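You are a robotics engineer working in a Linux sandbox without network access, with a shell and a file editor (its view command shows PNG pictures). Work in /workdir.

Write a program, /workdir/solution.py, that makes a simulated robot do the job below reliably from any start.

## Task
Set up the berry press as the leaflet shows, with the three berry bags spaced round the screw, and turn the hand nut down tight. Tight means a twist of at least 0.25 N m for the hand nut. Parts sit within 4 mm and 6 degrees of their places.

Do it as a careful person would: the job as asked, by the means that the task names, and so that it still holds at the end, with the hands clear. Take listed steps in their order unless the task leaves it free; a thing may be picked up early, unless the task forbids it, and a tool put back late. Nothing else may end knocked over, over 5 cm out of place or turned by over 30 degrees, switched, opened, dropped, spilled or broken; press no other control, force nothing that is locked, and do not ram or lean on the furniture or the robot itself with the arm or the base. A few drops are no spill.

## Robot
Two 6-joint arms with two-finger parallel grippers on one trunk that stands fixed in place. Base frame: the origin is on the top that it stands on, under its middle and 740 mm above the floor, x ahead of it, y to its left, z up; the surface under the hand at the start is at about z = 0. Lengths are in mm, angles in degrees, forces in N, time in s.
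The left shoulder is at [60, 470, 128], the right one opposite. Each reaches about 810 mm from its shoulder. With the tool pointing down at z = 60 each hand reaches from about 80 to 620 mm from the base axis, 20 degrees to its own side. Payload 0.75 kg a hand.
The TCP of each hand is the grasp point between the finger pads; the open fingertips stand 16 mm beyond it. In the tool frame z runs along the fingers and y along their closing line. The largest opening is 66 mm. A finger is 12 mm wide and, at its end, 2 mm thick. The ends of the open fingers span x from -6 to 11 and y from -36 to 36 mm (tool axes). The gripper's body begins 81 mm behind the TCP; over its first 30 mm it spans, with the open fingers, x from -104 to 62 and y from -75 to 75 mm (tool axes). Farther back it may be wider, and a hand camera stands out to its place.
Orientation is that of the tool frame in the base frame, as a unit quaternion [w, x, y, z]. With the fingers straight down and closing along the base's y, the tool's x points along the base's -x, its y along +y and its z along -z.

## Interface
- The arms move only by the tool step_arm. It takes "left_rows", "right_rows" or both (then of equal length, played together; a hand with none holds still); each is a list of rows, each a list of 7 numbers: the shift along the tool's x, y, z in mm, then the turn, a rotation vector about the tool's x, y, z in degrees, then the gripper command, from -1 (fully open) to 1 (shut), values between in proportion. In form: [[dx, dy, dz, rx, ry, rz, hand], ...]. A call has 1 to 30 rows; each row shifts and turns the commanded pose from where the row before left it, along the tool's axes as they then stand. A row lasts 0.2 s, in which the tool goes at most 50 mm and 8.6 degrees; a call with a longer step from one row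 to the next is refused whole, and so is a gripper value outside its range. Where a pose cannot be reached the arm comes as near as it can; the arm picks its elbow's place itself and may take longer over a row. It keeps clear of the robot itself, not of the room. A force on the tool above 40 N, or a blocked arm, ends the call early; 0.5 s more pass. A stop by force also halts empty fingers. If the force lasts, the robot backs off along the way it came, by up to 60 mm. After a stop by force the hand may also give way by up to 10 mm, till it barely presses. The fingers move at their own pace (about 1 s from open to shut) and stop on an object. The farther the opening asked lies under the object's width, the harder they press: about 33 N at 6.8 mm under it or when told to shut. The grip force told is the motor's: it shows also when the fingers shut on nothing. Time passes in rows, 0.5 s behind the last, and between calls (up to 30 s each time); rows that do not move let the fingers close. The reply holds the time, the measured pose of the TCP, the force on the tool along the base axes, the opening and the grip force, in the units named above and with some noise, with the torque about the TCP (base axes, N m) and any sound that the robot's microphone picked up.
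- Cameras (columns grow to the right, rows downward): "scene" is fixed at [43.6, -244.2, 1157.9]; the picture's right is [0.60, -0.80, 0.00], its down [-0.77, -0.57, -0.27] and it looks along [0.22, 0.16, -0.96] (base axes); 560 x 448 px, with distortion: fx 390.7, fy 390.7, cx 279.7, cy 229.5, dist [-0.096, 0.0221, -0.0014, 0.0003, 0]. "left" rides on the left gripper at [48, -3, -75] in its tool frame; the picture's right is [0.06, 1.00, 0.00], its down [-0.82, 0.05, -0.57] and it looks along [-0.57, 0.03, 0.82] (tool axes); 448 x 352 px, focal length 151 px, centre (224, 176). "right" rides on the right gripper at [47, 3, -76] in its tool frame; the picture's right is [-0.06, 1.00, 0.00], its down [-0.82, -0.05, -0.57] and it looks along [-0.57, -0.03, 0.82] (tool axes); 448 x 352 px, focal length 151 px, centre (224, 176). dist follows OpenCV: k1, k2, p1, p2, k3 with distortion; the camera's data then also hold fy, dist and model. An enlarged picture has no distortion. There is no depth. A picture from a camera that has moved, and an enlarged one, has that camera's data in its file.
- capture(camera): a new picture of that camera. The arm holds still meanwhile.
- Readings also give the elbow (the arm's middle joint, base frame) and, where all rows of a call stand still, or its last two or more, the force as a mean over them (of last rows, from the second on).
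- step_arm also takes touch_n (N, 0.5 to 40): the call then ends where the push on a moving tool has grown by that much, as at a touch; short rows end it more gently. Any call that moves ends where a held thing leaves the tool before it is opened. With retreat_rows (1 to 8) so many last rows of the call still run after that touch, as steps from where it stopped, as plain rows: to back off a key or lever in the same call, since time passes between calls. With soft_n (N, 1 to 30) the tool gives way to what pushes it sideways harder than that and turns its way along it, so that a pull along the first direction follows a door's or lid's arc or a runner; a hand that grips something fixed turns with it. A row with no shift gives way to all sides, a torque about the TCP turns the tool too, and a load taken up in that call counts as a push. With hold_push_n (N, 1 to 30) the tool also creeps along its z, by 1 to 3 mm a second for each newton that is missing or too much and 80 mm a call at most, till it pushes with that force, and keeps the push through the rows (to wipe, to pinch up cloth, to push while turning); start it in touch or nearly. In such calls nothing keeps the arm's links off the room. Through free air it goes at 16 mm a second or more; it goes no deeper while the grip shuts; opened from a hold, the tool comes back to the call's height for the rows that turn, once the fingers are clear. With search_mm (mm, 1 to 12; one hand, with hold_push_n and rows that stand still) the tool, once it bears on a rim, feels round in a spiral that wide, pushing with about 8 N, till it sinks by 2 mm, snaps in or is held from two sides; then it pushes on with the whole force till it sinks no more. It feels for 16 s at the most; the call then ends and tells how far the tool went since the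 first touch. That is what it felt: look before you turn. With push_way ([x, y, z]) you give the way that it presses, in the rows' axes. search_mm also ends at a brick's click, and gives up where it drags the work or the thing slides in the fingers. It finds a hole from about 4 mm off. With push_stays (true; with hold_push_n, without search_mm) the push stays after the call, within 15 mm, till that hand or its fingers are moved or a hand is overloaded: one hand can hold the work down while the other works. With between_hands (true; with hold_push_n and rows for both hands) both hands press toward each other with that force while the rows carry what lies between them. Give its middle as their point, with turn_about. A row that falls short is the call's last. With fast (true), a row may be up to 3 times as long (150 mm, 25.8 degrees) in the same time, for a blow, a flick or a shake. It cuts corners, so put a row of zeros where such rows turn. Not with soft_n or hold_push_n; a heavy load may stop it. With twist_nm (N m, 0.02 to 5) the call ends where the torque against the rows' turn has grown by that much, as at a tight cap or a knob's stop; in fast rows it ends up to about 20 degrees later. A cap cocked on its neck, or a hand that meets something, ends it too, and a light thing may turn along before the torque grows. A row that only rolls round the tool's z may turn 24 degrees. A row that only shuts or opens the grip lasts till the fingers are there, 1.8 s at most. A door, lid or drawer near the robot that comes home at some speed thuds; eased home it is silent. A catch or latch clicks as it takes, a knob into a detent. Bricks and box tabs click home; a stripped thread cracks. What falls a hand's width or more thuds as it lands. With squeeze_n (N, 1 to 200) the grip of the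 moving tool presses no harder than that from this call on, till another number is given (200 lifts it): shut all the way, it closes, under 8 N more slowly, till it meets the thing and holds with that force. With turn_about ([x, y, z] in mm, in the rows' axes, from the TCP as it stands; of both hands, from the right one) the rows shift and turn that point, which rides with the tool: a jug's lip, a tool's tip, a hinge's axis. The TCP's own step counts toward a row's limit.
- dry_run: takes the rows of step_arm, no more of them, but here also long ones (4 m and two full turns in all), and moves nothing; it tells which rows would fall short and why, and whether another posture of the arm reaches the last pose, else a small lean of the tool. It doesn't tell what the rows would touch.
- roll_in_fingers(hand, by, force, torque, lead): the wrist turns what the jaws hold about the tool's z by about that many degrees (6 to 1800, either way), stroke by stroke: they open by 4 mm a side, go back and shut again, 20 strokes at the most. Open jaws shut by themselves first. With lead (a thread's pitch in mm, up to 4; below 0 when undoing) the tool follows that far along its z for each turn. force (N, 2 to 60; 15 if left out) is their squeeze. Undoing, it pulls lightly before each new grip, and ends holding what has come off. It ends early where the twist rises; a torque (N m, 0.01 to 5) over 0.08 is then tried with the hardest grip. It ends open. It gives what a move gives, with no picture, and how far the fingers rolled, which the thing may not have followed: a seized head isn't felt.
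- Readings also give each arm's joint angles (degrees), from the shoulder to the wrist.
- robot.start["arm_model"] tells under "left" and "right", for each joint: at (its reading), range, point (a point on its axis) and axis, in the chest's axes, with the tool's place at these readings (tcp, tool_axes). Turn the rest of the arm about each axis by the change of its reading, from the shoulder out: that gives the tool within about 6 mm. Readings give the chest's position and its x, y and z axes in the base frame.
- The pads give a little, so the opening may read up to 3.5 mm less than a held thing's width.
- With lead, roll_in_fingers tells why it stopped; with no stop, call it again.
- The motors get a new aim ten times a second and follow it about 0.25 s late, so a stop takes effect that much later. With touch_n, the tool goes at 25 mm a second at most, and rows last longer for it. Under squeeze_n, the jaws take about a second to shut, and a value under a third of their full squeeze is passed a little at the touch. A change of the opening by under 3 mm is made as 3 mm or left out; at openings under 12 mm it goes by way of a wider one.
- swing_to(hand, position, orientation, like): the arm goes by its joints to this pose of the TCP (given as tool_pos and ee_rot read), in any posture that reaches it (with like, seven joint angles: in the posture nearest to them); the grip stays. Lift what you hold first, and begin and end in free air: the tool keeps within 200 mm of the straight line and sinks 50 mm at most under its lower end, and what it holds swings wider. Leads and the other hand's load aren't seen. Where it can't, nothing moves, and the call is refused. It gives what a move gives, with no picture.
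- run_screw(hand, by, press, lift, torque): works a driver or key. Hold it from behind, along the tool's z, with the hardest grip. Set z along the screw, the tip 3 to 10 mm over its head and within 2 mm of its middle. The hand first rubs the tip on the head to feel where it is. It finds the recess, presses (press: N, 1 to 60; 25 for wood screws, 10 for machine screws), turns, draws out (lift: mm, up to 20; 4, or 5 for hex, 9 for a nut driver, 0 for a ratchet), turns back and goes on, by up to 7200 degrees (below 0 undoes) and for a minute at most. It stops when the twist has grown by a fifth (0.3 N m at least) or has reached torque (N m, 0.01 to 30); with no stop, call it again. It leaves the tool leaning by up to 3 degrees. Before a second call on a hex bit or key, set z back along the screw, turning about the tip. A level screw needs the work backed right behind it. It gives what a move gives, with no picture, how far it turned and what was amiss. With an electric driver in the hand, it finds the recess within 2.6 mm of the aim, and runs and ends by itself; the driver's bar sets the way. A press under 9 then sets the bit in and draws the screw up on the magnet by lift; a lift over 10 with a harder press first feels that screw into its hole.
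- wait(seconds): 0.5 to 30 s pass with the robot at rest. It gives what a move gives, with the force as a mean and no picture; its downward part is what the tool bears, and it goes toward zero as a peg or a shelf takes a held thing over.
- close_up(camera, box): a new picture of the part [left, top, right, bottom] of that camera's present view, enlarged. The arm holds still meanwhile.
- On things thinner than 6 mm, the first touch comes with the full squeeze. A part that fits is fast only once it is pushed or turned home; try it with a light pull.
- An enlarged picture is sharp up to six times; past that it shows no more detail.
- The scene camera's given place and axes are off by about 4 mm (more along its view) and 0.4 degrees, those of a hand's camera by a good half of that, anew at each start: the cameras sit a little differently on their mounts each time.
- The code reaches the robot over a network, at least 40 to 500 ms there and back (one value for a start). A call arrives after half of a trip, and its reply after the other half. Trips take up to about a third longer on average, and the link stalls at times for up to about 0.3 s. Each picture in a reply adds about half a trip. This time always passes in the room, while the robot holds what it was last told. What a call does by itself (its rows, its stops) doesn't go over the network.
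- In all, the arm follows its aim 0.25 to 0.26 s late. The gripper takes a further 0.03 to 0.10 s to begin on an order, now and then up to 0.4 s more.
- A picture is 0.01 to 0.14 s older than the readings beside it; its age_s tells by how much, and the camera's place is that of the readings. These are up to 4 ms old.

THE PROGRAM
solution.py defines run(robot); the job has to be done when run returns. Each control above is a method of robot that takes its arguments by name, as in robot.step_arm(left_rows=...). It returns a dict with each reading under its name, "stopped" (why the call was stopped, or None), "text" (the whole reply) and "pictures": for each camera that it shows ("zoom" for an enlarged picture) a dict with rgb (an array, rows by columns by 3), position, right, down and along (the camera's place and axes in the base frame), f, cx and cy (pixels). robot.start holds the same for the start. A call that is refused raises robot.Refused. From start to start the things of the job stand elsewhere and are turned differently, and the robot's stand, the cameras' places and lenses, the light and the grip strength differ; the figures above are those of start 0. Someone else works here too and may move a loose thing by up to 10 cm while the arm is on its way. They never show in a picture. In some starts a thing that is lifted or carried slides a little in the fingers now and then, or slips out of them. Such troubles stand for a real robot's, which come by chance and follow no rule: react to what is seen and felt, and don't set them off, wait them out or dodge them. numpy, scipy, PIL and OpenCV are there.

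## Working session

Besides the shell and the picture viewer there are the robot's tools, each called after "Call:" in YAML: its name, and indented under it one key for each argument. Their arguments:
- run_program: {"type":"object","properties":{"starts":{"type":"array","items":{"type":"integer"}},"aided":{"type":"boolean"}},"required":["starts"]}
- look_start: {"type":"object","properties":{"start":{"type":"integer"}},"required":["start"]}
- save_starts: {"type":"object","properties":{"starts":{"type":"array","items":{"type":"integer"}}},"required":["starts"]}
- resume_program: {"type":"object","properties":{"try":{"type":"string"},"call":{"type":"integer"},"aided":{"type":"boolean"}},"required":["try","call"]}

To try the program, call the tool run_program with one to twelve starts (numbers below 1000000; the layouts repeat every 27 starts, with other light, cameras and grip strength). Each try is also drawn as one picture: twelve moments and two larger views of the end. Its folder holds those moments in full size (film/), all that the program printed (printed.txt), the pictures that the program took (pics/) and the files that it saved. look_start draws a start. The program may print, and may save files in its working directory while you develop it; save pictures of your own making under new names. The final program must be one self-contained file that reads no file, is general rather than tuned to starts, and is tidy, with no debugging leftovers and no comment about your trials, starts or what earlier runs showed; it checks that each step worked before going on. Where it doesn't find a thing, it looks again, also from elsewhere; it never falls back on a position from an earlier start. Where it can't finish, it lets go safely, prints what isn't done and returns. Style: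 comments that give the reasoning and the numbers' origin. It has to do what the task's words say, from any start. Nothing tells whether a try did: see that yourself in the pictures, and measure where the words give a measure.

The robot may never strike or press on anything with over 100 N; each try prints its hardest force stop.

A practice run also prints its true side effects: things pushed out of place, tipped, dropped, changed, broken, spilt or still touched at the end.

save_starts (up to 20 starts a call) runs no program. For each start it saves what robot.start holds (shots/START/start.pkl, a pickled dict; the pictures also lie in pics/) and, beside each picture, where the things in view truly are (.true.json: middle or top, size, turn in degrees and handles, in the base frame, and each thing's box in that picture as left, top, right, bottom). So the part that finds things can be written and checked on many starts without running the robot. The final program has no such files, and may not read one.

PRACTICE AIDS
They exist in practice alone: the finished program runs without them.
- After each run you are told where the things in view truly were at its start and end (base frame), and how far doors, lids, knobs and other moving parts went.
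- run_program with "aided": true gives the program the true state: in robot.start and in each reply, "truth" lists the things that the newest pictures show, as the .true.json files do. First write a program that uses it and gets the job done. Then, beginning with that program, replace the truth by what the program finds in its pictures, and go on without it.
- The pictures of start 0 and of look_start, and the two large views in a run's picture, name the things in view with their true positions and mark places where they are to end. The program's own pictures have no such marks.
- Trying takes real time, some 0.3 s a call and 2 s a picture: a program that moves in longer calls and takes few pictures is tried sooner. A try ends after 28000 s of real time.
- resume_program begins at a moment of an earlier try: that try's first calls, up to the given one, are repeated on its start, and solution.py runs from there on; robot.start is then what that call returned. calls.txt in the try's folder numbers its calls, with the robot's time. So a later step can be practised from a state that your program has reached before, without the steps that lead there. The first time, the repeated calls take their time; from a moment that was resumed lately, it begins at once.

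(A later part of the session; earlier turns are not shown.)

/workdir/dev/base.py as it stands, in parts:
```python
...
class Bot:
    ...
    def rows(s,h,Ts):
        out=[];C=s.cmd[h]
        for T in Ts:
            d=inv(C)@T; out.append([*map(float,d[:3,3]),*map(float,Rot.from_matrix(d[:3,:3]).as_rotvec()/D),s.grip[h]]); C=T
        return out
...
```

Call:
run_program:
  starts: [20,21,22,23,24,25,26,54,55,56]

```text
start 20: the program ran to its end; ended at 1293 s after 770 calls; force stops 0; side effects: none; picture: runs/054_start20/film.png
truly, at the start (base frame, mm): press pan middle [338.0, -6.0, 85.0], turned -86.0 degrees; drain plate middle [509.0, -436.0, 10.0], turned 159.0 degrees; berry bag middle [475.0, 303.0, 25.0], turned -67.0 degrees; berry bag middle [163.0, 54.0, 25.0], turned -151.0 degrees; berry bag middle [78.0, 83.0, 25.0], turned -87.0 degrees; stave middle [245.0, 236.0, 54.0], turned 4.0 degrees; stave middle [475.0, 174.0, 54.0], turned -128.0 degrees; stave middle [506.0, 69.0, 54.0], turned 77.0 degrees; stave middle [212.0, 328.0, 54.0], turned -9.0 degrees; stave middle [412.0, 454.0, 54.0], turned -124.0 degrees; stave middle [265.0, 320.0, 54.0], turned 42.0 degrees; stave middle [492.0, 427.0, 54.0], turned 44.0 degrees; hoop middle [178.0, -284.0, 8.0], turned -95.0 degrees; ram middle [386.0, -231.0, 28.0], turned -108.0 degrees; hand nut middle [127.0, -66.0, 12.0], turned 77.0 degrees; stave rack middle [370.0, 270.0, 12.0], turned -90.0 degrees
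truly, at the end (base frame, mm): press pan middle [338.0, -5.0, 85.0], turned -86.0 degrees; drain plate middle [348.0, -4.0, 56.0], turned -170.0 degrees; berry bag middle [313.0, -7.0, 74.0], turned -64.0 degrees; stave middle [399.0, 39.0, 84.0], turned 40.0 degrees; stave middle [406.0, -40.0, 84.0], turned 148.0 degrees; stave middle [364.0, 60.0, 84.0], turned 76.0 degrees; stave middle [333.0, -70.0, 84.0], turned 77.0 degrees; stave middle [291.0, 31.0, 84.0], turned 148.0 degrees; stave middle [374.0, -67.0, 84.0], turned 112.0 degrees; stave middle [415.0, 1.0, 84.0], turned -175.0 degrees; stave middle [282.0, -10.0, 84.0], turned 4.0 degrees; stave middle [297.0, -48.0, 84.0], turned 40.0 degrees; stave middle [323.0, 57.0, 84.0], turned 112.0 degrees; hoop middle [348.0, -6.0, 128.0], turned 97.0 degrees; ram middle [349.0, -4.0, 127.0], turned -84.0 degrees; hand nut middle [348.0, -5.0, 167.0], turned 5.0 degrees
Mishap: the right arm was stopped: stopped in row 6 (right hand): the held thing left the tool; the commanded pose is now the measured one.
Done: all parts were seen in their places, and the nut was tightened with 0.44 N m.

start 21: the program ran to its end; ended at 1340 s after 840 calls; force stops 1, the hardest at 40 N; side effects: none; picture: runs/054_start21/film.png
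truly, at the start (base frame, mm): press pan middle [300.0, -59.0, 85.0], turned -88.0 degrees; drain plate middle [566.0, -452.0, 10.0], turned -20.0 degrees; berry bag middle [254.0, 118.0, 25.0], turned 93.0 degrees; berry bag middle [149.0, 116.0, 25.0], turned -94.0 degrees; berry bag middle [47.0, 105.0, 25.0], turned 35.0 degrees; stave middle [502.0, 363.0, 54.0], turned 151.0 degrees; stave middle [475.0, 117.0, 54.0], turned 87.0 degrees; stave middle [465.0, 236.0, 54.0], turned 77.0 degrees; stave middle [204.0, 178.0, 54.0], turned 42.0 degrees; stave middle [496.0, -67.0, 54.0], turned 34.0 degrees; stave middle [132.0, 208.0, 54.0], turned 147.0 degrees; stave middle [330.0, 411.0, 54.0], turned -81.0 degrees; stave middle [251.0, 267.0, 54.0], turned -18.0 degrees; stave middle [155.0, 313.0, 54.0], turned 79.0 degrees; stave middle [464.0, 2.0, 54.0], turned -149.0 degrees; hoop middle [250.0, -288.0, 8.0], turned -5.0 degrees
truly, at the end (base frame, mm): press pan middle [300.0, -59.0, 85.0], turned -88.0 degrees; drain plate middle [310.0, -58.0, 56.0], turned 99.0 degrees; berry bag middle [274.0, -59.0, 74.0], turned 36.0 degrees; berry bag middle [330.0, -89.0, 74.0], turned -89.0 degrees; stave middle [363.0, -18.0, 84.0], turned 38.0 degrees; stave middle [244.0, -62.0, 84.0], turned 2.0 degrees; stave middle [334.0, -122.0, 84.0], turned -70.0 degrees; stave middle [292.0, -123.0, 84.0], turned 74.0 degrees; stave middle [288.0, 4.0, 84.0], turned 110.0 degrees; stave middle [258.0, -100.0, 84.0], turned -142.0 degrees; stave middle [367.0, -96.0, 84.0], turned 146.0 degrees; stave middle [329.0, 5.0, 84.0], turned 74.0 degrees; stave middle [255.0, -22.0, 84.0], turned 146.0 degrees; stave middle [377.0, -57.0, 84.0], turned -177.0 degrees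; hoop middle [309.0, -60.0, 128.0], turned 95.0 degrees; ram middle [311.0, -59.0, 127.0], turned -68.0 degrees
Mishap: the right arm was stopped: stopped in row 5 (right hand): the force on the tool passed its limit at 40 N (the readings are from after the stop); the commanded pose is now the measured one.
Done: all parts were seen in their places, and the nut was tightened with 0.47 N m.

start 22: the program ran to its end; ended at 1457 s after 1009 calls; force stops 0; side effects: none; picture: runs/054_start22/film.png
truly, at the start (base frame, mm): press pan middle [330.0, 100.0, 85.0], turned -90.0 degrees; drain plate middle [401.0, -329.0, 10.0], turned -169.0 degrees; berry bag middle [114.0, 202.0, 25.0], turned -138.0 degrees; berry bag middle [190.0, 286.0, 25.0], turned -34.0 degrees; berry bag middle [81.0, 334.0, 25.0], turned -57.0 degrees; stave middle [263.0, 419.0, 54.0], turned 146.0 degrees; stave middle [457.0, 498.0, 54.0], turned -120.0 degrees; stave middle [364.0, 238.0, 54.0], turned -78.0 degrees; stave middle [495.0, 220.0, 54.0], turned 162.0 degrees; stave middle [197.0, -55.0, 54.0], turned 19.0 degrees; stave middle [469.0, 330.0, 54.0], turned 99.0 degrees; stave middle [337.0, 536.0, 54.0], turned -129.0 degrees; stave middle [264.0, 328.0, 54.0], turned -60.0 degrees; stave middle [203.0, 468.0, 54.0], turned 102.0 degrees; stave middle [502.0, 147.0, 54.0], turned -118.0 degrees; hoop middle [114.0, -245.0, 8.0], turned -7.0 degrees
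truly, at the end (base frame, mm): press pan middle [330.0, 100.0, 85.0], turned -90.0 degrees; berry bag middle [357.0, 70.0, 74.0], turned 42.0 degrees; stave middle [287.0, 60.0, 84.0], turned 36.0 degrees; stave middle [361.0, 163.0, 84.0], turned -109.0 degrees; stave middle [394.0, 139.0, 84.0], turned -145.0 degrees; stave middle [286.0, 140.0, 84.0], turned -36.0 degrees; stave middle [361.0, 37.0, 84.0], turned -72.0 degrees; stave middle [274.0, 100.0, 84.0], turned 0.0 degrees; stave middle [406.0, 99.0, 84.0], turned 0.0 degrees; stave middle [320.0, 36.0, 84.0], turned 72.0 degrees; stave middle [320.0, 163.0, 84.0], turned 108.0 degrees; stave middle [394.0, 60.0, 84.0], turned 145.0 degrees; hoop middle [338.0, 99.0, 128.0], turned -88.0 degrees; ram middle [339.0, 101.0, 127.0], turned -104.0 degrees; hand nut middle [340.0, 100.0, 167.0], turned 163.0 degrees; stave rack middle [370.0, 370.0, 12.0], turned -90.0 degrees
Mishap: the bag is not seen where it should be.
Mishap: the stave stays 4 mm above its place.
Mishap: no free way for the arm.
Done: all parts were seen in their places, and the nut was tightened with 0.44 N m.

start 23: the program ran to its end; ended at 1186 s after 671 calls; force stops 0; side effects: none; picture: runs/054_start23/film.png
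truly, at the start (base frame, mm): press pan middle [379.0, 15.0, 85.0], turned -90.0 degrees; drain plate middle [580.0, -357.0, 10.0], turned 52.0 degrees; berry bag middle [213.0, 186.0, 25.0], turned 170.0 degrees; berry bag middle [192.0, 107.0, 25.0], turned 2.0 degrees; berry bag middle [272.0, 326.0, 25.0], turned 67.0 degrees; stave middle [561.0, 358.0, 54.0], turned -79.0 degrees; stave middle [490.0, 407.0, 54.0], turned -150.0 degrees; stave middle [41.0, 255.0, 54.0], turned 44.0 degrees; stave middle [102.0, 38.0, 54.0], turned -98.0 degrees; stave middle [203.0, 356.0, 7.0], turned -38.0 degrees; stave middle [210.0, 273.0, 54.0], turned 1.0 degrees; stave middle [154.0, 257.0, 54.0], turned -76.0 degrees; stave middle [213.0, 441.0, 54.0], turned 34.0 degrees; stave middle [456.0, 234.0, 54.0], turned 120.0 degrees; stave middle [459.0, 292.0, 54.0], turned 106.0 degrees; hoop middle [164.0, -241.0, 8.0], turned -88.0 degrees
truly, at the end (base frame, mm): press pan middle [379.0, 15.0, 85.0], turned -90.0 degrees; drain plate middle [389.0, 16.0, 56.0], turned 48.0 degrees; berry bag middle [408.0, -14.0, 74.0], turned -172.0 degrees; berry bag middle [408.0, 47.0, 74.0], turned -13.0 degrees; berry bag middle [355.0, 14.0, 74.0], turned -143.0 degrees; stave middle [444.0, -24.0, 84.0], turned 144.0 degrees; stave middle [457.0, 15.0, 84.0], turned -180.0 degrees; stave middle [444.0, 54.0, 84.0], turned 36.0 degrees; stave middle [410.0, -48.0, 84.0], turned 108.0 degrees; stave middle [410.0, 79.0, 84.0], turned 74.0 degrees; stave middle [322.0, 15.0, 84.0], turned 0.0 degrees; stave middle [368.0, 79.0, 84.0], turned 108.0 degrees; stave middle [335.0, 54.0, 84.0], turned 144.0 degrees; stave middle [336.0, -24.0, 84.0], turned 36.0 degrees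; stave middle [369.0, -49.0, 84.0], turned 72.0 degrees; hoop middle [389.0, 16.0, 128.0], turned 91.0 degrees
Done: all parts were seen in their places, and the nut was tightened with 0.46 N m.

start 24: the program ran to its end; ended at 1325 s after 775 calls; force stops 0; side effects: none; picture: runs/054_start24/film.png
truly, at the start (base frame, mm): press pan middle [280.0, 50.0, 85.0], turned -90.0 degrees; drain plate middle [347.0, -401.0, 10.0], turned -162.0 degrees; berry bag middle [206.0, -96.0, 25.0], turned 64.0 degrees; berry bag middle [115.0, 33.0, 25.0], turned 144.0 degrees; berry bag middle [219.0, 285.0, 25.0], turned -15.0 degrees; stave middle [344.0, 514.0, 54.0], turned -3.0 degrees; stave middle [410.0, 222.0, 54.0], turned 157.0 degrees; stave middle [405.0, 318.0, 54.0], turned 18.0 degrees; stave middle [319.0, 450.0, 54.0], turned -4.0 degrees; stave middle [135.0, 217.0, 54.0], turned 83.0 degrees; stave middle [68.0, 201.0, 54.0], turned 80.0 degrees; stave middle [423.0, 147.0, 54.0], turned 178.0 degrees; stave middle [218.0, 197.0, 54.0], turned 89.0 degrees; stave middle [399.0, 275.0, 54.0], turned 86.0 degrees; stave middle [202.0, 448.0, 54.0], turned 112.0 degrees; hoop middle [133.0, -266.0, 8.0], turned -129.0 degrees
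truly, at the end (base frame, mm): press pan middle [280.0, 50.0, 85.0], turned -90.0 degrees; stave middle [236.0, 11.0, 84.0], turned -144.0 degrees; stave middle [269.0, -14.0, 84.0], turned -108.0 degrees; stave middle [311.0, 114.0, 84.0], turned 72.0 degrees; stave middle [236.0, 90.0, 84.0], turned 144.0 degrees; stave middle [223.0, 50.0, 84.0], turned 0.0 degrees; stave middle [357.0, 50.0, 84.0], turned 180.0 degrees; stave middle [344.0, 10.0, 84.0], turned 144.0 degrees; stave middle [311.0, -13.0, 84.0], turned 108.0 degrees; stave middle [344.0, 89.0, 84.0], turned 36.0 degrees; stave middle [269.0, 114.0, 84.0], turned -72.0 degrees; hoop middle [291.0, 51.0, 128.0], turned 91.0 degrees; ram middle [291.0, 50.0, 127.0], turned 163.0 degrees; hand nut middle [290.0, 50.0, 167.0], turned -125.0 degrees; stave rack middle [320.0, 320.0, 12.0], turned -90.0 degrees
Mishap: the bag is not seen where it should be.
Done: all parts were seen in their places, and the nut was tightened with 0.54 N m.

start 25: the program ran to its end; ended at 1261 s after 826 calls; force stops 0; side effects: none; picture: runs/054_start25/film.png
truly, at the start (base frame, mm): press pan middle [305.0, -101.0, 85.0], turned 180.0 degrees; drain plate middle [515.0, -392.0, 10.0], turned 133.0 degrees; berry bag middle [246.0, 136.0, 25.0], turned 57.0 degrees; berry bag middle [261.0, 214.0, 25.0], turned -102.0 degrees; berry bag middle [186.0, 254.0, 25.0], turned -58.0 degrees; stave middle [331.0, 436.0, 54.0], turned 16.0 degrees; stave middle [459.0, 231.0, 54.0], turned 80.0 degrees; stave middle [238.0, 354.0, 54.0], turned -128.0 degrees; stave middle [445.0, 92.0, 54.0], turned 100.0 degrees; stave middle [506.0, 161.0, 54.0], turned 167.0 degrees; stave middle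 [253.0, 425.0, 54.0], turned -131.0 degrees; stave middle [72.0, 121.0, 54.0], turned 88.0 degrees; stave middle [457.0, 38.0, 54.0], turned -175.0 degrees; stave middle [404.0, 415.0, 54.0], turned 148.0 degrees; stave middle [463.0, -3.0, 54.0], turned 93.0 degrees; hoop middle [283.0, -371.0, 8.0], turned 59.0 degrees
truly, at the end (base frame, mm): press pan middle [306.0, -101.0, 85.0], turned 180.0 degrees; drain plate middle [306.0, -111.0, 56.0], turned -106.0 degrees; berry bag middle [339.0, -129.0, 74.0], turned 102.0 degrees; berry bag middle [277.0, -127.0, 74.0], turned -165.0 degrees; berry bag middle [306.0, -75.0, 74.0], turned -29.0 degrees; stave middle [243.0, -90.0, 84.0], turned -18.0 degrees; stave middle [306.0, -44.0, 84.0], turned 90.0 degrees; stave middle [306.0, -177.0, 84.0], turned 90.0 degrees; stave middle [267.0, -165.0, 84.0], turned 54.0 degrees; stave middle [243.0, -132.0, 84.0], turned -162.0 degrees; stave middle [267.0, -57.0, 84.0], turned -54.0 degrees; stave middle [345.0, -57.0, 84.0], turned -126.0 degrees; stave middle [346.0, -165.0, 84.0], turned 126.0 degrees; stave middle [370.0, -90.0, 84.0], turned 18.0 degrees; stave middle [370.0, -131.0, 84.0], turned 162.0 degrees; hoop middle [306.0, -110.0, 128.0], turned -1.0 degrees
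Mishap: the nut stays 4 mm above its place.
Done: all parts were seen in their places, and the nut was tightened with 0.47 N m.

start 26: the program ran to its end; ended at 1043 s after 627 calls; force stops 0; side effects: none; picture: runs/054_start26/film.png
truly, at the start (base frame, mm): press pan middle [345.0, 15.0, 85.0], turned -88.0 degrees; drain plate middle [579.0, -389.0, 10.0], turned 167.0 degrees; berry bag middle [265.0, 406.0, 25.0], turned 97.0 degrees; berry bag middle [45.0, 222.0, 25.0], turned -112.0 degrees; berry bag middle [48.0, 91.0, 25.0], turned 47.0 degrees; stave middle [436.0, 254.0, 54.0], turned 9.0 degrees; stave middle [177.0, 65.0, 54.0], turned 103.0 degrees; stave middle [432.0, 419.0, 54.0], turned -11.0 degrees; stave middle [150.0, 265.0, 54.0], turned -4.0 degrees; stave middle [132.0, 10.0, 54.0], turned 117.0 degrees; stave middle [463.0, 150.0, 54.0], turned 83.0 degrees; stave middle [475.0, 254.0, 54.0], turned -35.0 degrees; stave middle [244.0, 287.0, 54.0], turned 133.0 degrees; stave middle [477.0, 195.0, 54.0], turned -133.0 degrees; stave middle [378.0, 427.0, 54.0], turned 86.0 degrees; hoop middle [276.0, -278.0, 8.0], turned -103.0 degrees
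truly, at the end (base frame, mm): press pan middle [346.0, 15.0, 85.0], turned -88.0 degrees; drain plate middle [355.0, 16.0, 56.0], turned -161.0 degrees; berry bag middle [372.0, 48.0, 74.0], turned -63.0 degrees; stave middle [333.0, 78.0, 84.0], turned 110.0 degrees; stave middle [411.0, -23.0, 84.0], turned 145.0 degrees; stave middle [288.0, 13.0, 84.0], turned -179.0 degrees; stave middle [423.0, 17.0, 84.0], turned 2.0 degrees; stave middle [378.0, -47.0, 84.0], turned 110.0 degrees; stave middle [337.0, -49.0, 84.0], turned 74.0 degrees; stave middle [301.0, 53.0, 84.0], turned -34.0 degrees; stave middle [303.0, -26.0, 84.0], turned 39.0 degrees; stave middle [409.0, 56.0, 84.0], turned -142.0 degrees; stave middle [375.0, 79.0, 84.0], turned 74.0 degrees; hoop middle [355.0, 17.0, 128.0], turned -88.0 degrees; ram middle [356.0, 16.0, 127.0], turned 28.0 degrees; hand nut middle [356.0, 15.0, 167.0], turned -104.0 degrees
Done: all parts were seen in their places, and the nut was tightened with 0.46 N m.

start 54: the program ran to its end; ended at 1081 s after 673 calls; force stops 0; side effects: none; picture: runs/054_start54/film.png
truly, at the start (base frame, mm): press pan middle [287.0, -86.0, 85.0], turned -99.0 degrees; drain plate middle [570.0, -397.0, 10.0], turned -9.0 degrees; berry bag middle [474.0, 40.0, 25.0], turned -90.0 degrees; berry bag middle [470.0, 147.0, 25.0], turned -45.0 degrees; berry bag middle [478.0, 327.0, 25.0], turned 120.0 degrees; stave middle [147.0, 97.0, 54.0], turned -104.0 degrees; stave middle [227.0, 231.0, 54.0], turned -57.0 degrees; stave middle [282.0, 250.0, 54.0], turned 133.0 degrees; stave middle [485.0, 225.0, 54.0], turned 1.0 degrees; stave middle [107.0, 233.0, 54.0], turned -170.0 degrees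; stave middle [231.0, 82.0, 54.0], turned -79.0 degrees; stave middle [297.0, 379.0, 54.0], turned -156.0 degrees; stave middle [252.0, 128.0, 54.0], turned 26.0 degrees; stave middle [68.0, 298.0, 54.0], turned 167.0 degrees; stave middle [204.0, 128.0, 54.0], turned 111.0 degrees; hoop middle [258.0, -500.0, 8.0], turned -147.0 degrees
truly, at the end (base frame, mm): press pan middle [287.0, -86.0, 85.0], turned -99.0 degrees; drain plate middle [297.0, -88.0, 56.0], turned 42.0 degrees; berry bag middle [311.0, -121.0, 74.0], turned -51.0 degrees; berry bag middle [262.0, -82.0, 74.0], turned -83.0 degrees; berry bag middle [320.0, -60.0, 74.0], turned 33.0 degrees; stave middle [345.0, -134.0, 84.0], turned 135.0 degrees; stave middle [250.0, -41.0, 84.0], turned 135.0 degrees; stave middle [357.0, -57.0, 84.0], turned 27.0 degrees; stave middle [363.0, -98.0, 84.0], turned -9.0 degrees; stave middle [231.0, -77.0, 84.0], turned 171.0 degrees; stave middle [308.0, -153.0, 84.0], turned -81.0 degrees; stave middle [328.0, -28.0, 84.0], turned -117.0 degrees; stave middle [238.0, -118.0, 84.0], turned 27.0 degrees; stave middle [288.0, -23.0, 84.0], turned 99.0 degrees; stave middle [268.0, -147.0, 84.0], turned 63.0 degrees; hoop middle [299.0, -87.0, 128.0], turned -99.0 degrees
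Done: all parts were seen in their places, and the nut was tightened with 0.48 N m.

start 55: the program ran to its end; ended at 1214 s after 652 calls; force stops 0; side effects: none; picture: runs/054_start55/film.png
truly, at the start (base frame, mm): press pan middle [339.0, 1.0, 85.0], turned -90.0 degrees; drain plate middle [453.0, -380.0, 10.0], turned -4.0 degrees; berry bag middle [462.0, 475.0, 25.0], turned 123.0 degrees; berry bag middle [258.0, 254.0, 25.0], turned -110.0 degrees; berry bag middle [73.0, 215.0, 25.0], turned -111.0 degrees; stave middle [376.0, 441.0, 54.0], turned 160.0 degrees; stave middle [168.0, 190.0, 54.0], turned -101.0 degrees; stave middle [489.0, 361.0, 54.0], turned -84.0 degrees; stave middle [166.0, 142.0, 54.0], turned -2.0 degrees; stave middle [140.0, 84.0, 54.0], turned -53.0 degrees; stave middle [239.0, 472.0, 54.0], turned -155.0 degrees; stave middle [136.0, 257.0, 54.0], turned 125.0 degrees; stave middle [469.0, 270.0, 54.0], turned 30.0 degrees; stave middle [249.0, 182.0, 54.0], turned 44.0 degrees; stave middle [69.0, 161.0, 54.0], turned -74.0 degrees; hoop middle [187.0, -246.0, 8.0], turned -137.0 degrees
truly, at the end (base frame, mm): press pan middle [339.0, 1.0, 85.0], turned -90.0 degrees; drain plate middle [349.0, 1.0, 56.0], turned 11.0 degrees; berry bag middle [367.0, 32.0, 74.0], turned -117.0 degrees; stave middle [295.0, -39.0, 84.0], turned 36.0 degrees; stave middle [283.0, 0.0, 84.0], turned -180.0 degrees; stave middle [417.0, 1.0, 84.0], turned -180.0 degrees; stave middle [405.0, -38.0, 84.0], turned -36.0 degrees; stave middle [371.0, -63.0, 84.0], turned -71.0 degrees; stave middle [295.0, 40.0, 84.0], turned -35.0 degrees; stave middle [329.0, 65.0, 84.0], turned -71.0 degrees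; stave middle [330.0, -63.0, 84.0], turned 71.0 degrees; stave middle [370.0, 65.0, 84.0], turned 72.0 degrees; stave middle [403.0, 40.0, 84.0], turned 36.0 degrees; hoop middle [350.0, 1.0, 128.0], turned -89.0 degrees; ram middle [350.0, 0.0, 127.0], turned -20.0 degrees; hand nut middle [349.0, 1.0, 167.0], turned -17.0 degrees
Done: all parts were seen in their places, and the nut was tightened with 0.49 N m.

start 56: the program ran to its end; ended at 1390 s after 696 calls; force stops 0; side effects: none; picture: runs/054_start56/film.png
truly, at the start (base frame, mm): press pan middle [394.0, 17.0, 85.0], turned -3.0 degrees; drain plate middle [584.0, -324.0, 10.0], turned 3.0 degrees; berry bag middle [155.0, 42.0, 25.0], turned -38.0 degrees; berry bag middle [153.0, 261.0, 25.0], turned 106.0 degrees; berry bag middle [229.0, 149.0, 25.0], turned 20.0 degrees; stave middle [186.0, 374.0, 23.0], turned -35.0 degrees; stave middle [477.0, 301.0, 54.0], turned -76.0 degrees; stave middle [285.0, 279.0, 17.0], turned 29.0 degrees; stave middle [424.0, 421.0, 54.0], turned -164.0 degrees; stave middle [481.0, 253.0, 54.0], turned -140.0 degrees; stave middle [482.0, 177.0, 54.0], turned -43.0 degrees; stave middle [235.0, 349.0, 27.0], turned 143.0 degrees; stave middle [344.0, 409.0, 54.0], turned -115.0 degrees; stave middle [64.0, 223.0, 54.0], turned -176.0 degrees; stave middle [230.0, 42.0, 54.0], turned -157.0 degrees; hoop middle [224.0, -327.0, 8.0], turned 166.0 degrees
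truly, at the end (base frame, mm): press pan middle [394.0, 16.0, 85.0], turned -3.0 degrees; berry bag middle [394.0, -9.0, 74.0], turned 111.0 degrees; berry bag middle [426.0, 42.0, 74.0], turned -2.0 degrees; stave middle [332.0, 50.0, 84.0], turned -21.0 degrees; stave middle [358.0, 83.0, 84.0], turned -57.0 degrees; stave middle [329.0, 8.0, 84.0], turned 15.0 degrees; stave middle [392.0, -41.0, 84.0], turned -93.0 degrees; stave middle [437.0, 79.0, 84.0], turned -129.0 degrees; stave middle [352.0, -26.0, 84.0], turned -129.0 degrees; stave middle [398.0, 93.0, 84.0], turned 87.0 degrees; stave middle [457.0, 3.0, 84.0], turned 159.0 degrees; stave middle [431.0, -29.0, 84.0], turned 124.0 degrees; stave middle [459.0, 44.0, 84.0], turned -165.0 degrees; hoop middle [394.0, 27.0, 128.0], turned -2.0 degrees; ram middle [394.0, 26.0, 127.0], turned -100.0 degrees; hand nut middle [394.0, 26.0, 167.0], turned -21.0 degrees
Done: all parts were seen in their places, and the nut was tightened with 0.46 N m.
```

```bash
cd /workdir; cmp solution.py dev/final_054.py && cmp solution.py runs/054_start20/solution.py && echo same; ls runs/054_start21 runs/054_start21/film; ls runs/054_start21/pics | tail -6; ls runs/054_start21/pics | wc -l; python3 -c "
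from PIL import Image; print(Image.open('runs/054_start21/film.png').size)"
cat > dev/chk054.py <<'EOF'
import numpy as np
# true end state as reported for run 054: pan (x, y, turn), plate, bags, staves (x, y, turn), hoop (x, y, turn), ram, nut
D={
20:((338,-5,-86),[(348,-4)],[(313,-7)],[(399,39,40),(406,-40,148),(364,60,76),(333,-70,77),(291,31,148),(374,-67,112),(415,1,-175),(282,-10,4),(297,-48,40),(323,57,112)],(348,-6,97),[(349,-4),(348,-5)]),
21:((300,-59,-88),[(310,-58)],[(274,-59),(330,-89)],[(363,-18,38),(244,-62,2),(334,-122,-70),(292,-123,74),(288,4,110),(258,-100,-142),(367,-96,146),(329,5,74),(255,-22,146),(377,-57,-177)],(309,-60,95),[(311,-59)]),
22:((330,100,-90),[],[(357,70)],[(287,60,36),(361,163,-109),(394,139,-145),(286,140,-36),(361,37,-72),(274,100,0),(406,99,0),(320,36,72),(320,163,108),(394,60,145)],(338,99,-88),[(339,101),(340,100)]),
23:((379,15,-90),[(389,16)],[(408,-14),(408,47),(355,14)],[(444,-24,144),(457,15,-180),(444,54,36),(410,-48,108),(410,79,74),(322,15,0),(368,79,108),(335,54,144),(336,-24,36),(369,-49,72)],(389,16,91),[]),
24:((280,50,-90),[],[],[(236,11,-144),(269,-14,-108),(311,114,72),(236,90,144),(223,50,0),(357,50,180),(344,10,144),(311,-13,108),(344,89,36),(269,114,-72)],(291,51,91),[(291,50),(290,50)]),
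25:((306,-101,180),[(306,-111)],[(339,-129),(277,-127),(306,-75)],[(243,-90,-18),(306,-44,90),(306,-177,90),(267,-165,54),(243,-132,-162),(267,-57,-54),(345,-57,-126),(346,-165,126),(370,-90,18),(370,-131,162)],(306,-110,-1),[]),
26:((346,15,-88),[(355,16)],[(372,48)],[(333,78,110),(411,-23,145),(288,13,-179),(423,17,2),(378,-47,110),(337,-49,74),(301,53,-34),(303,-26,39),(409,56,-142),(375,79,74)],(355,17,-88),[(356,16),(356,15)]),
54:((287,-86,-99),[(297,-88)],[(311,-121),(262,-82),(320,-60)],[(345,-134,135),(250,-41,135),(357,-57,27),(363,-98,-9),(231,-77,171),(308,-153,-81),(328,-28,-117),(238,-118,27),(288,-23,99),(268,-147,63)],(299,-87,-99),[]),
55:((339,1,-90),[(349,1)],[(367,32)],[(295,-39,36),(283,0,-180),(417,1,-180),(405,-38,-36),(371,-63,-71),(295,40,-35),(329,65,-71),(330,-63,71),(370,65,72),(403,40,36)],(350,1,-89),[(350,0),(349,1)]),
56:((394,16,-3),[],[(394,-9),(426,42)],[(332,50,-21),(358,83,-57),(329,8,15),(392,-41,-93),(437,79,-129),(352,-26,-129),(398,93,87),(457,3,159),(431,-29,124),(459,44,-165)],(394,27,-2),[(394,26),(394,26)])}
u=lambda a:np.array([np.cos(np.radians(a)),np.sin(np.radians(a))]); w=lambda a:abs((a+90)%180-90); n=np.linalg.norm
for s,(pan,plate,bags,staves,hoop,top) in D.items():
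    sp=pan[2]-90; ax=np.array(pan[:2])-10*u(sp)
    st=[min((n(ax+67.13*u(sp+36*k)-t[:2]),w(t[2]-sp-36*k),k) for k in range(10)) for t in staves]
    print(s,'sockets',len({t[2] for t in st}),'stave %.1f mm %d deg'%(max(t[0] for t in st),max(t[1] for t in st)),'| bags',['%.1f'%min(n(ax+35.5*u(sp+120*k)-b) for k in range(3)) for b in bags],
          '| hoop %.1f mm %d deg'%(n(ax-hoop[:2]),w(hoop[2]-pan[2])),'| plate/ram/nut',['%.1f'%n(ax-p) for p in plate+top])
EOF
python3 dev/chk054.py
```

```text
same
runs/054_start21:
calls.txt
film
film.png
pics
printed.txt
solution.py

runs/054_start21/film:
00_0s.png
01_41s.png
02_87s.png
03_150s.png
04_228s.png
05_330s.png
06_457s.png
07_628s.png
08_821s.png
09_1028s.png
10_1203s.png
11_1340s.png
877_zoom.json
877_zoom.png
882_zoom.json
882_zoom.png
889_zoom.json
889_zoom.png
616
(1280, 1000)
20 sockets 10 stave 1.4 mm 1 deg | bags ['0.5'] | hoop 1.7 mm 3 deg | plate/ram/nut ['0.3', '1.1', '0.7']
21 sockets 10 stave 1.5 mm 1 deg | bags ['1.0', '1.2'] | hoop 1.7 mm 3 deg | plate/ram/nut ['0.7', '1.1']
22 sockets 10 stave 1.5 mm 1 deg | bags ['1.1'] | hoop 2.2 mm 2 deg | plate/ram/nut ['1.4', '0.0']
23 sockets 10 stave 1.4 mm 2 deg | bags ['2.1', '1.8', '1.8'] | hoop 1.0 mm 1 deg | plate/ram/nut ['1.0']
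24 sockets 10 stave 0.9 mm 0 deg | bags [] | hoop 1.4 mm 1 deg | plate/ram/nut ['1.0', '0.0']
25 sockets 10 stave 1.1 mm 0 deg | bags ['2.3', '2.5', '0.5'] | hoop 1.0 mm 1 deg | plate/ram/nut ['0.0']
26 sockets 10 stave 1.2 mm 1 deg | bags ['1.5'] | hoop 1.9 mm 0 deg | plate/ram/nut ['1.2', '0.7', '0.3']
54 sockets 10 stave 2.4 mm 0 deg | bags ['1.4', '0.2', '0.8'] | hoop 2.2 mm 0 deg | plate/ram/nut ['0.5']
55 sockets 10 stave 1.8 mm 1 deg | bags ['0.4'] | hoop 1.0 mm 1 deg | plate/ram/nut ['0.0', '1.4', '0.0']
56 sockets 10 stave 1.3 mm 1 deg | bags ['1.4', '0.2'] | hoop 1.1 mm 1 deg | plate/ram/nut ['0.5', '0.5']
```

View /workdir/runs/054_start25/film.png

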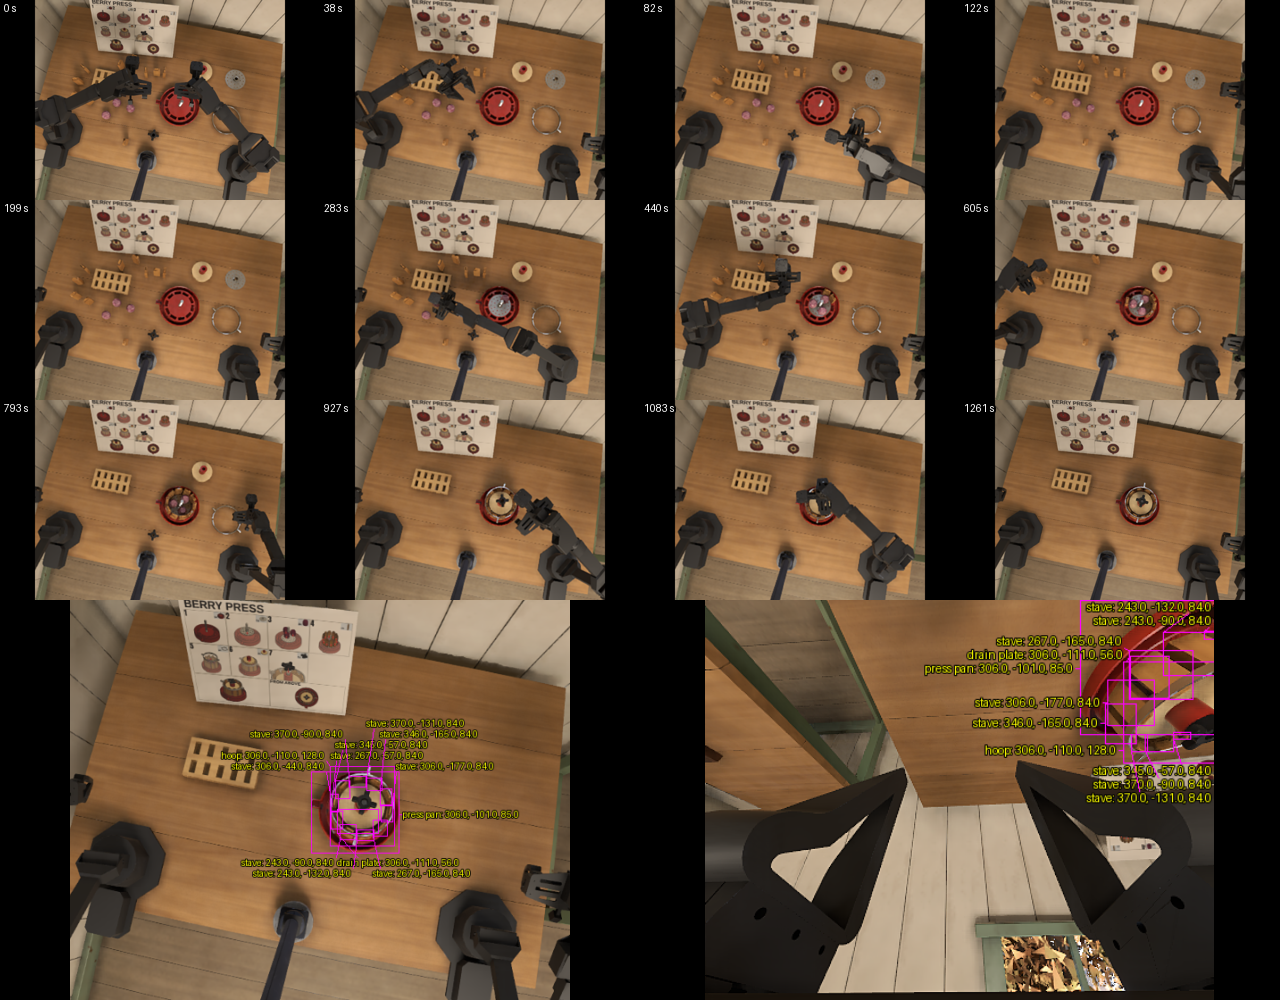

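```bash
cd /workdir && python3 - <<'EOF'
import glob,cv2,numpy as np,os
def lab(im,t):
    cv2.putText(im,t,(4,16),0,0.55,(0,0,0),3); cv2.putText(im,t,(4,16),0,0.55,(0,255,255),1); return im
S=[20,21,22,23,24,25,26,54,55,56]; A=[];B=[]
num=lambda f:int(os.path.basename(f).split('_')[0])
for s in S:
    d='runs/054_start%d/'%s
    A.append(lab(cv2.resize(cv2.imread(sorted(glob.glob(d+'film/*.png'))[-1]),(320,256),interpolation=cv2.INTER_AREA),'end %d'%s))
    B.append(lab(cv2.resize(cv2.imread(max(glob.glob(d+'pics/*zoom.png'),key=num)),(320,256),interpolation=cv2.INTER_AREA),'last look %d'%s))
cv2.imwrite('m1.png',np.vstack([np.hstack(r) for r in (A[:5],B[:5],A[5:],B[5:])]))
EOF
for s in 20 21 22; do echo "start $s: surveys (long runs of close_ups) begin at:"; awk '{c=($4=="close_up"); if(c){ if(!n||$1-l>3){ if(n>40)print "  call",f,"t",ft; n=0; f=$1; ft=$2} n++; l=$1}} END{if(n>40)print "  call",f,"t",ft}' runs/054_start$s/calls.txt; grep -n swing_to runs/054_start$s/calls.txt | head -8 | tr '\n' ';'; echo; done
```

```text
start 20: surveys (long runs of close_ups) begin at:
  call 6 t 11.1
  call 460 t 721.2
1:1 0.8 s swing_to;3:3 4.5 s swing_to;457:457 714.7 s swing_to;633:633 958.3 s swing_to;758:758 1274.5 s swing_to;769:769 1289.1 s swing_to;
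start 21: surveys (long runs of close_ups) begin at:
  call 6 t 10.8
  call 575 t 905.9
1:1 0.8 s swing_to;3:3 4.6 s swing_to;572:572 899.8 s swing_to;706:706 1060.2 s swing_to;830:830 1323.8 s swing_to;839:839 1335.3 s swing_to;
start 22: surveys (long runs of close_ups) begin at:
  call 6 t 8.2
  call 183 t 239.8
  call 478 t 645.9
  call 704 t 951.7
1:1 0.8 s swing_to;3:3 3.4 s swing_to;180:180 231.1 s swing_to;475:475 640.0 s swing_to;701:701 945.8 s swing_to;873:873 1152.9 s swing_to;997:997 1441.3 s swing_to;1008:1008 1454.2 s swing_to;
```

View /workdir/m1.png

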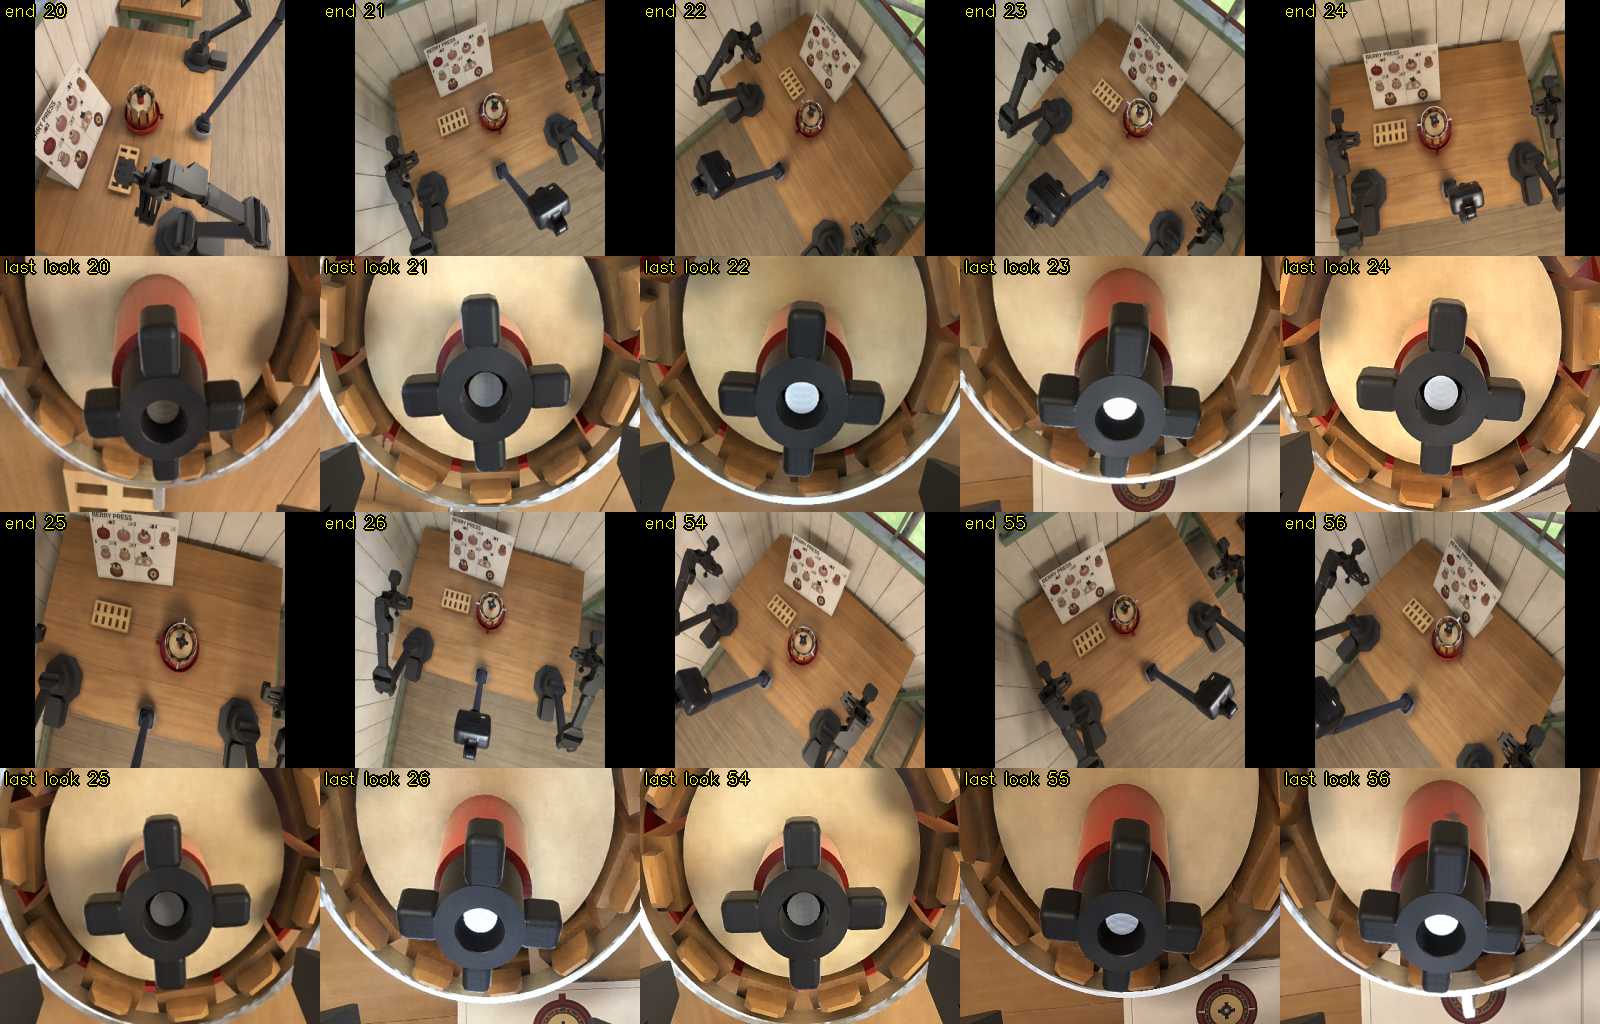

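```bash
cd /workdir && python3 - <<'EOF'
import glob,cv2,numpy as np,os
num=lambda f:int(os.path.basename(f).split('_')[0]); rows=[]
for s,call in ((20,457),(21,572),(22,701)):
    d='runs/054_start%d/'%s; L=[l.split() for l in open(d+'calls.txt')]
    shots=[int(l[0]) for l in L if l[3]=='close_up']; P=sorted(glob.glob(d+'pics/*zoom.png'),key=num); assert len(P)==len(shots),(len(P),len(shots))
    k=sum(c<call for c in shots); row=[]
    for i in (k-3,k-2,k-1,k,k+1):
        im=cv2.resize(cv2.imread(P[i]),(280,220),interpolation=cv2.INTER_AREA); t='%d call %d'%(s,shots[i])
        cv2.putText(im,t,(4,16),0,0.55,(0,0,0),3); cv2.putText(im,t,(4,16),0,0.55,(0,255,255),1); row.append(im)
    rows.append(np.hstack(row))
cv2.imwrite('m1.png',np.vstack(rows))
EOF
cmp solution.py dev/final_054.py && echo "solution.py is the tested file"
```

```text
solution.py is the tested file
```

View /workdir/m1.png

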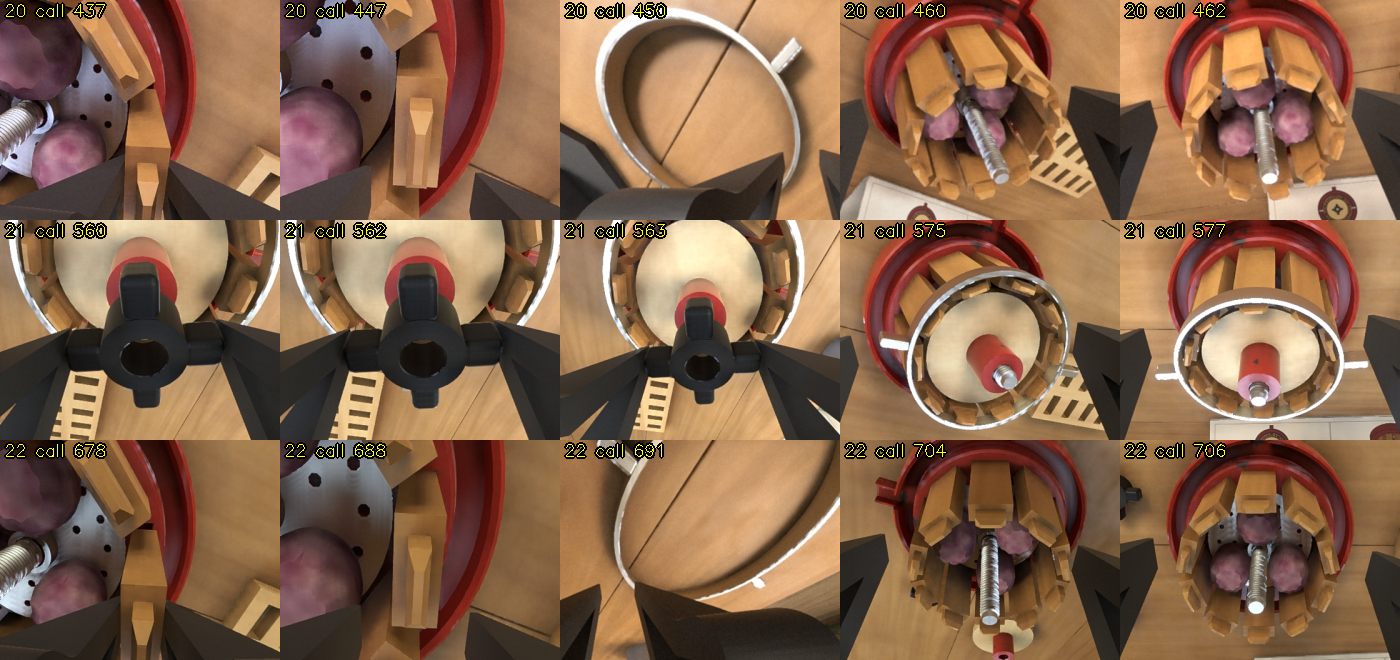

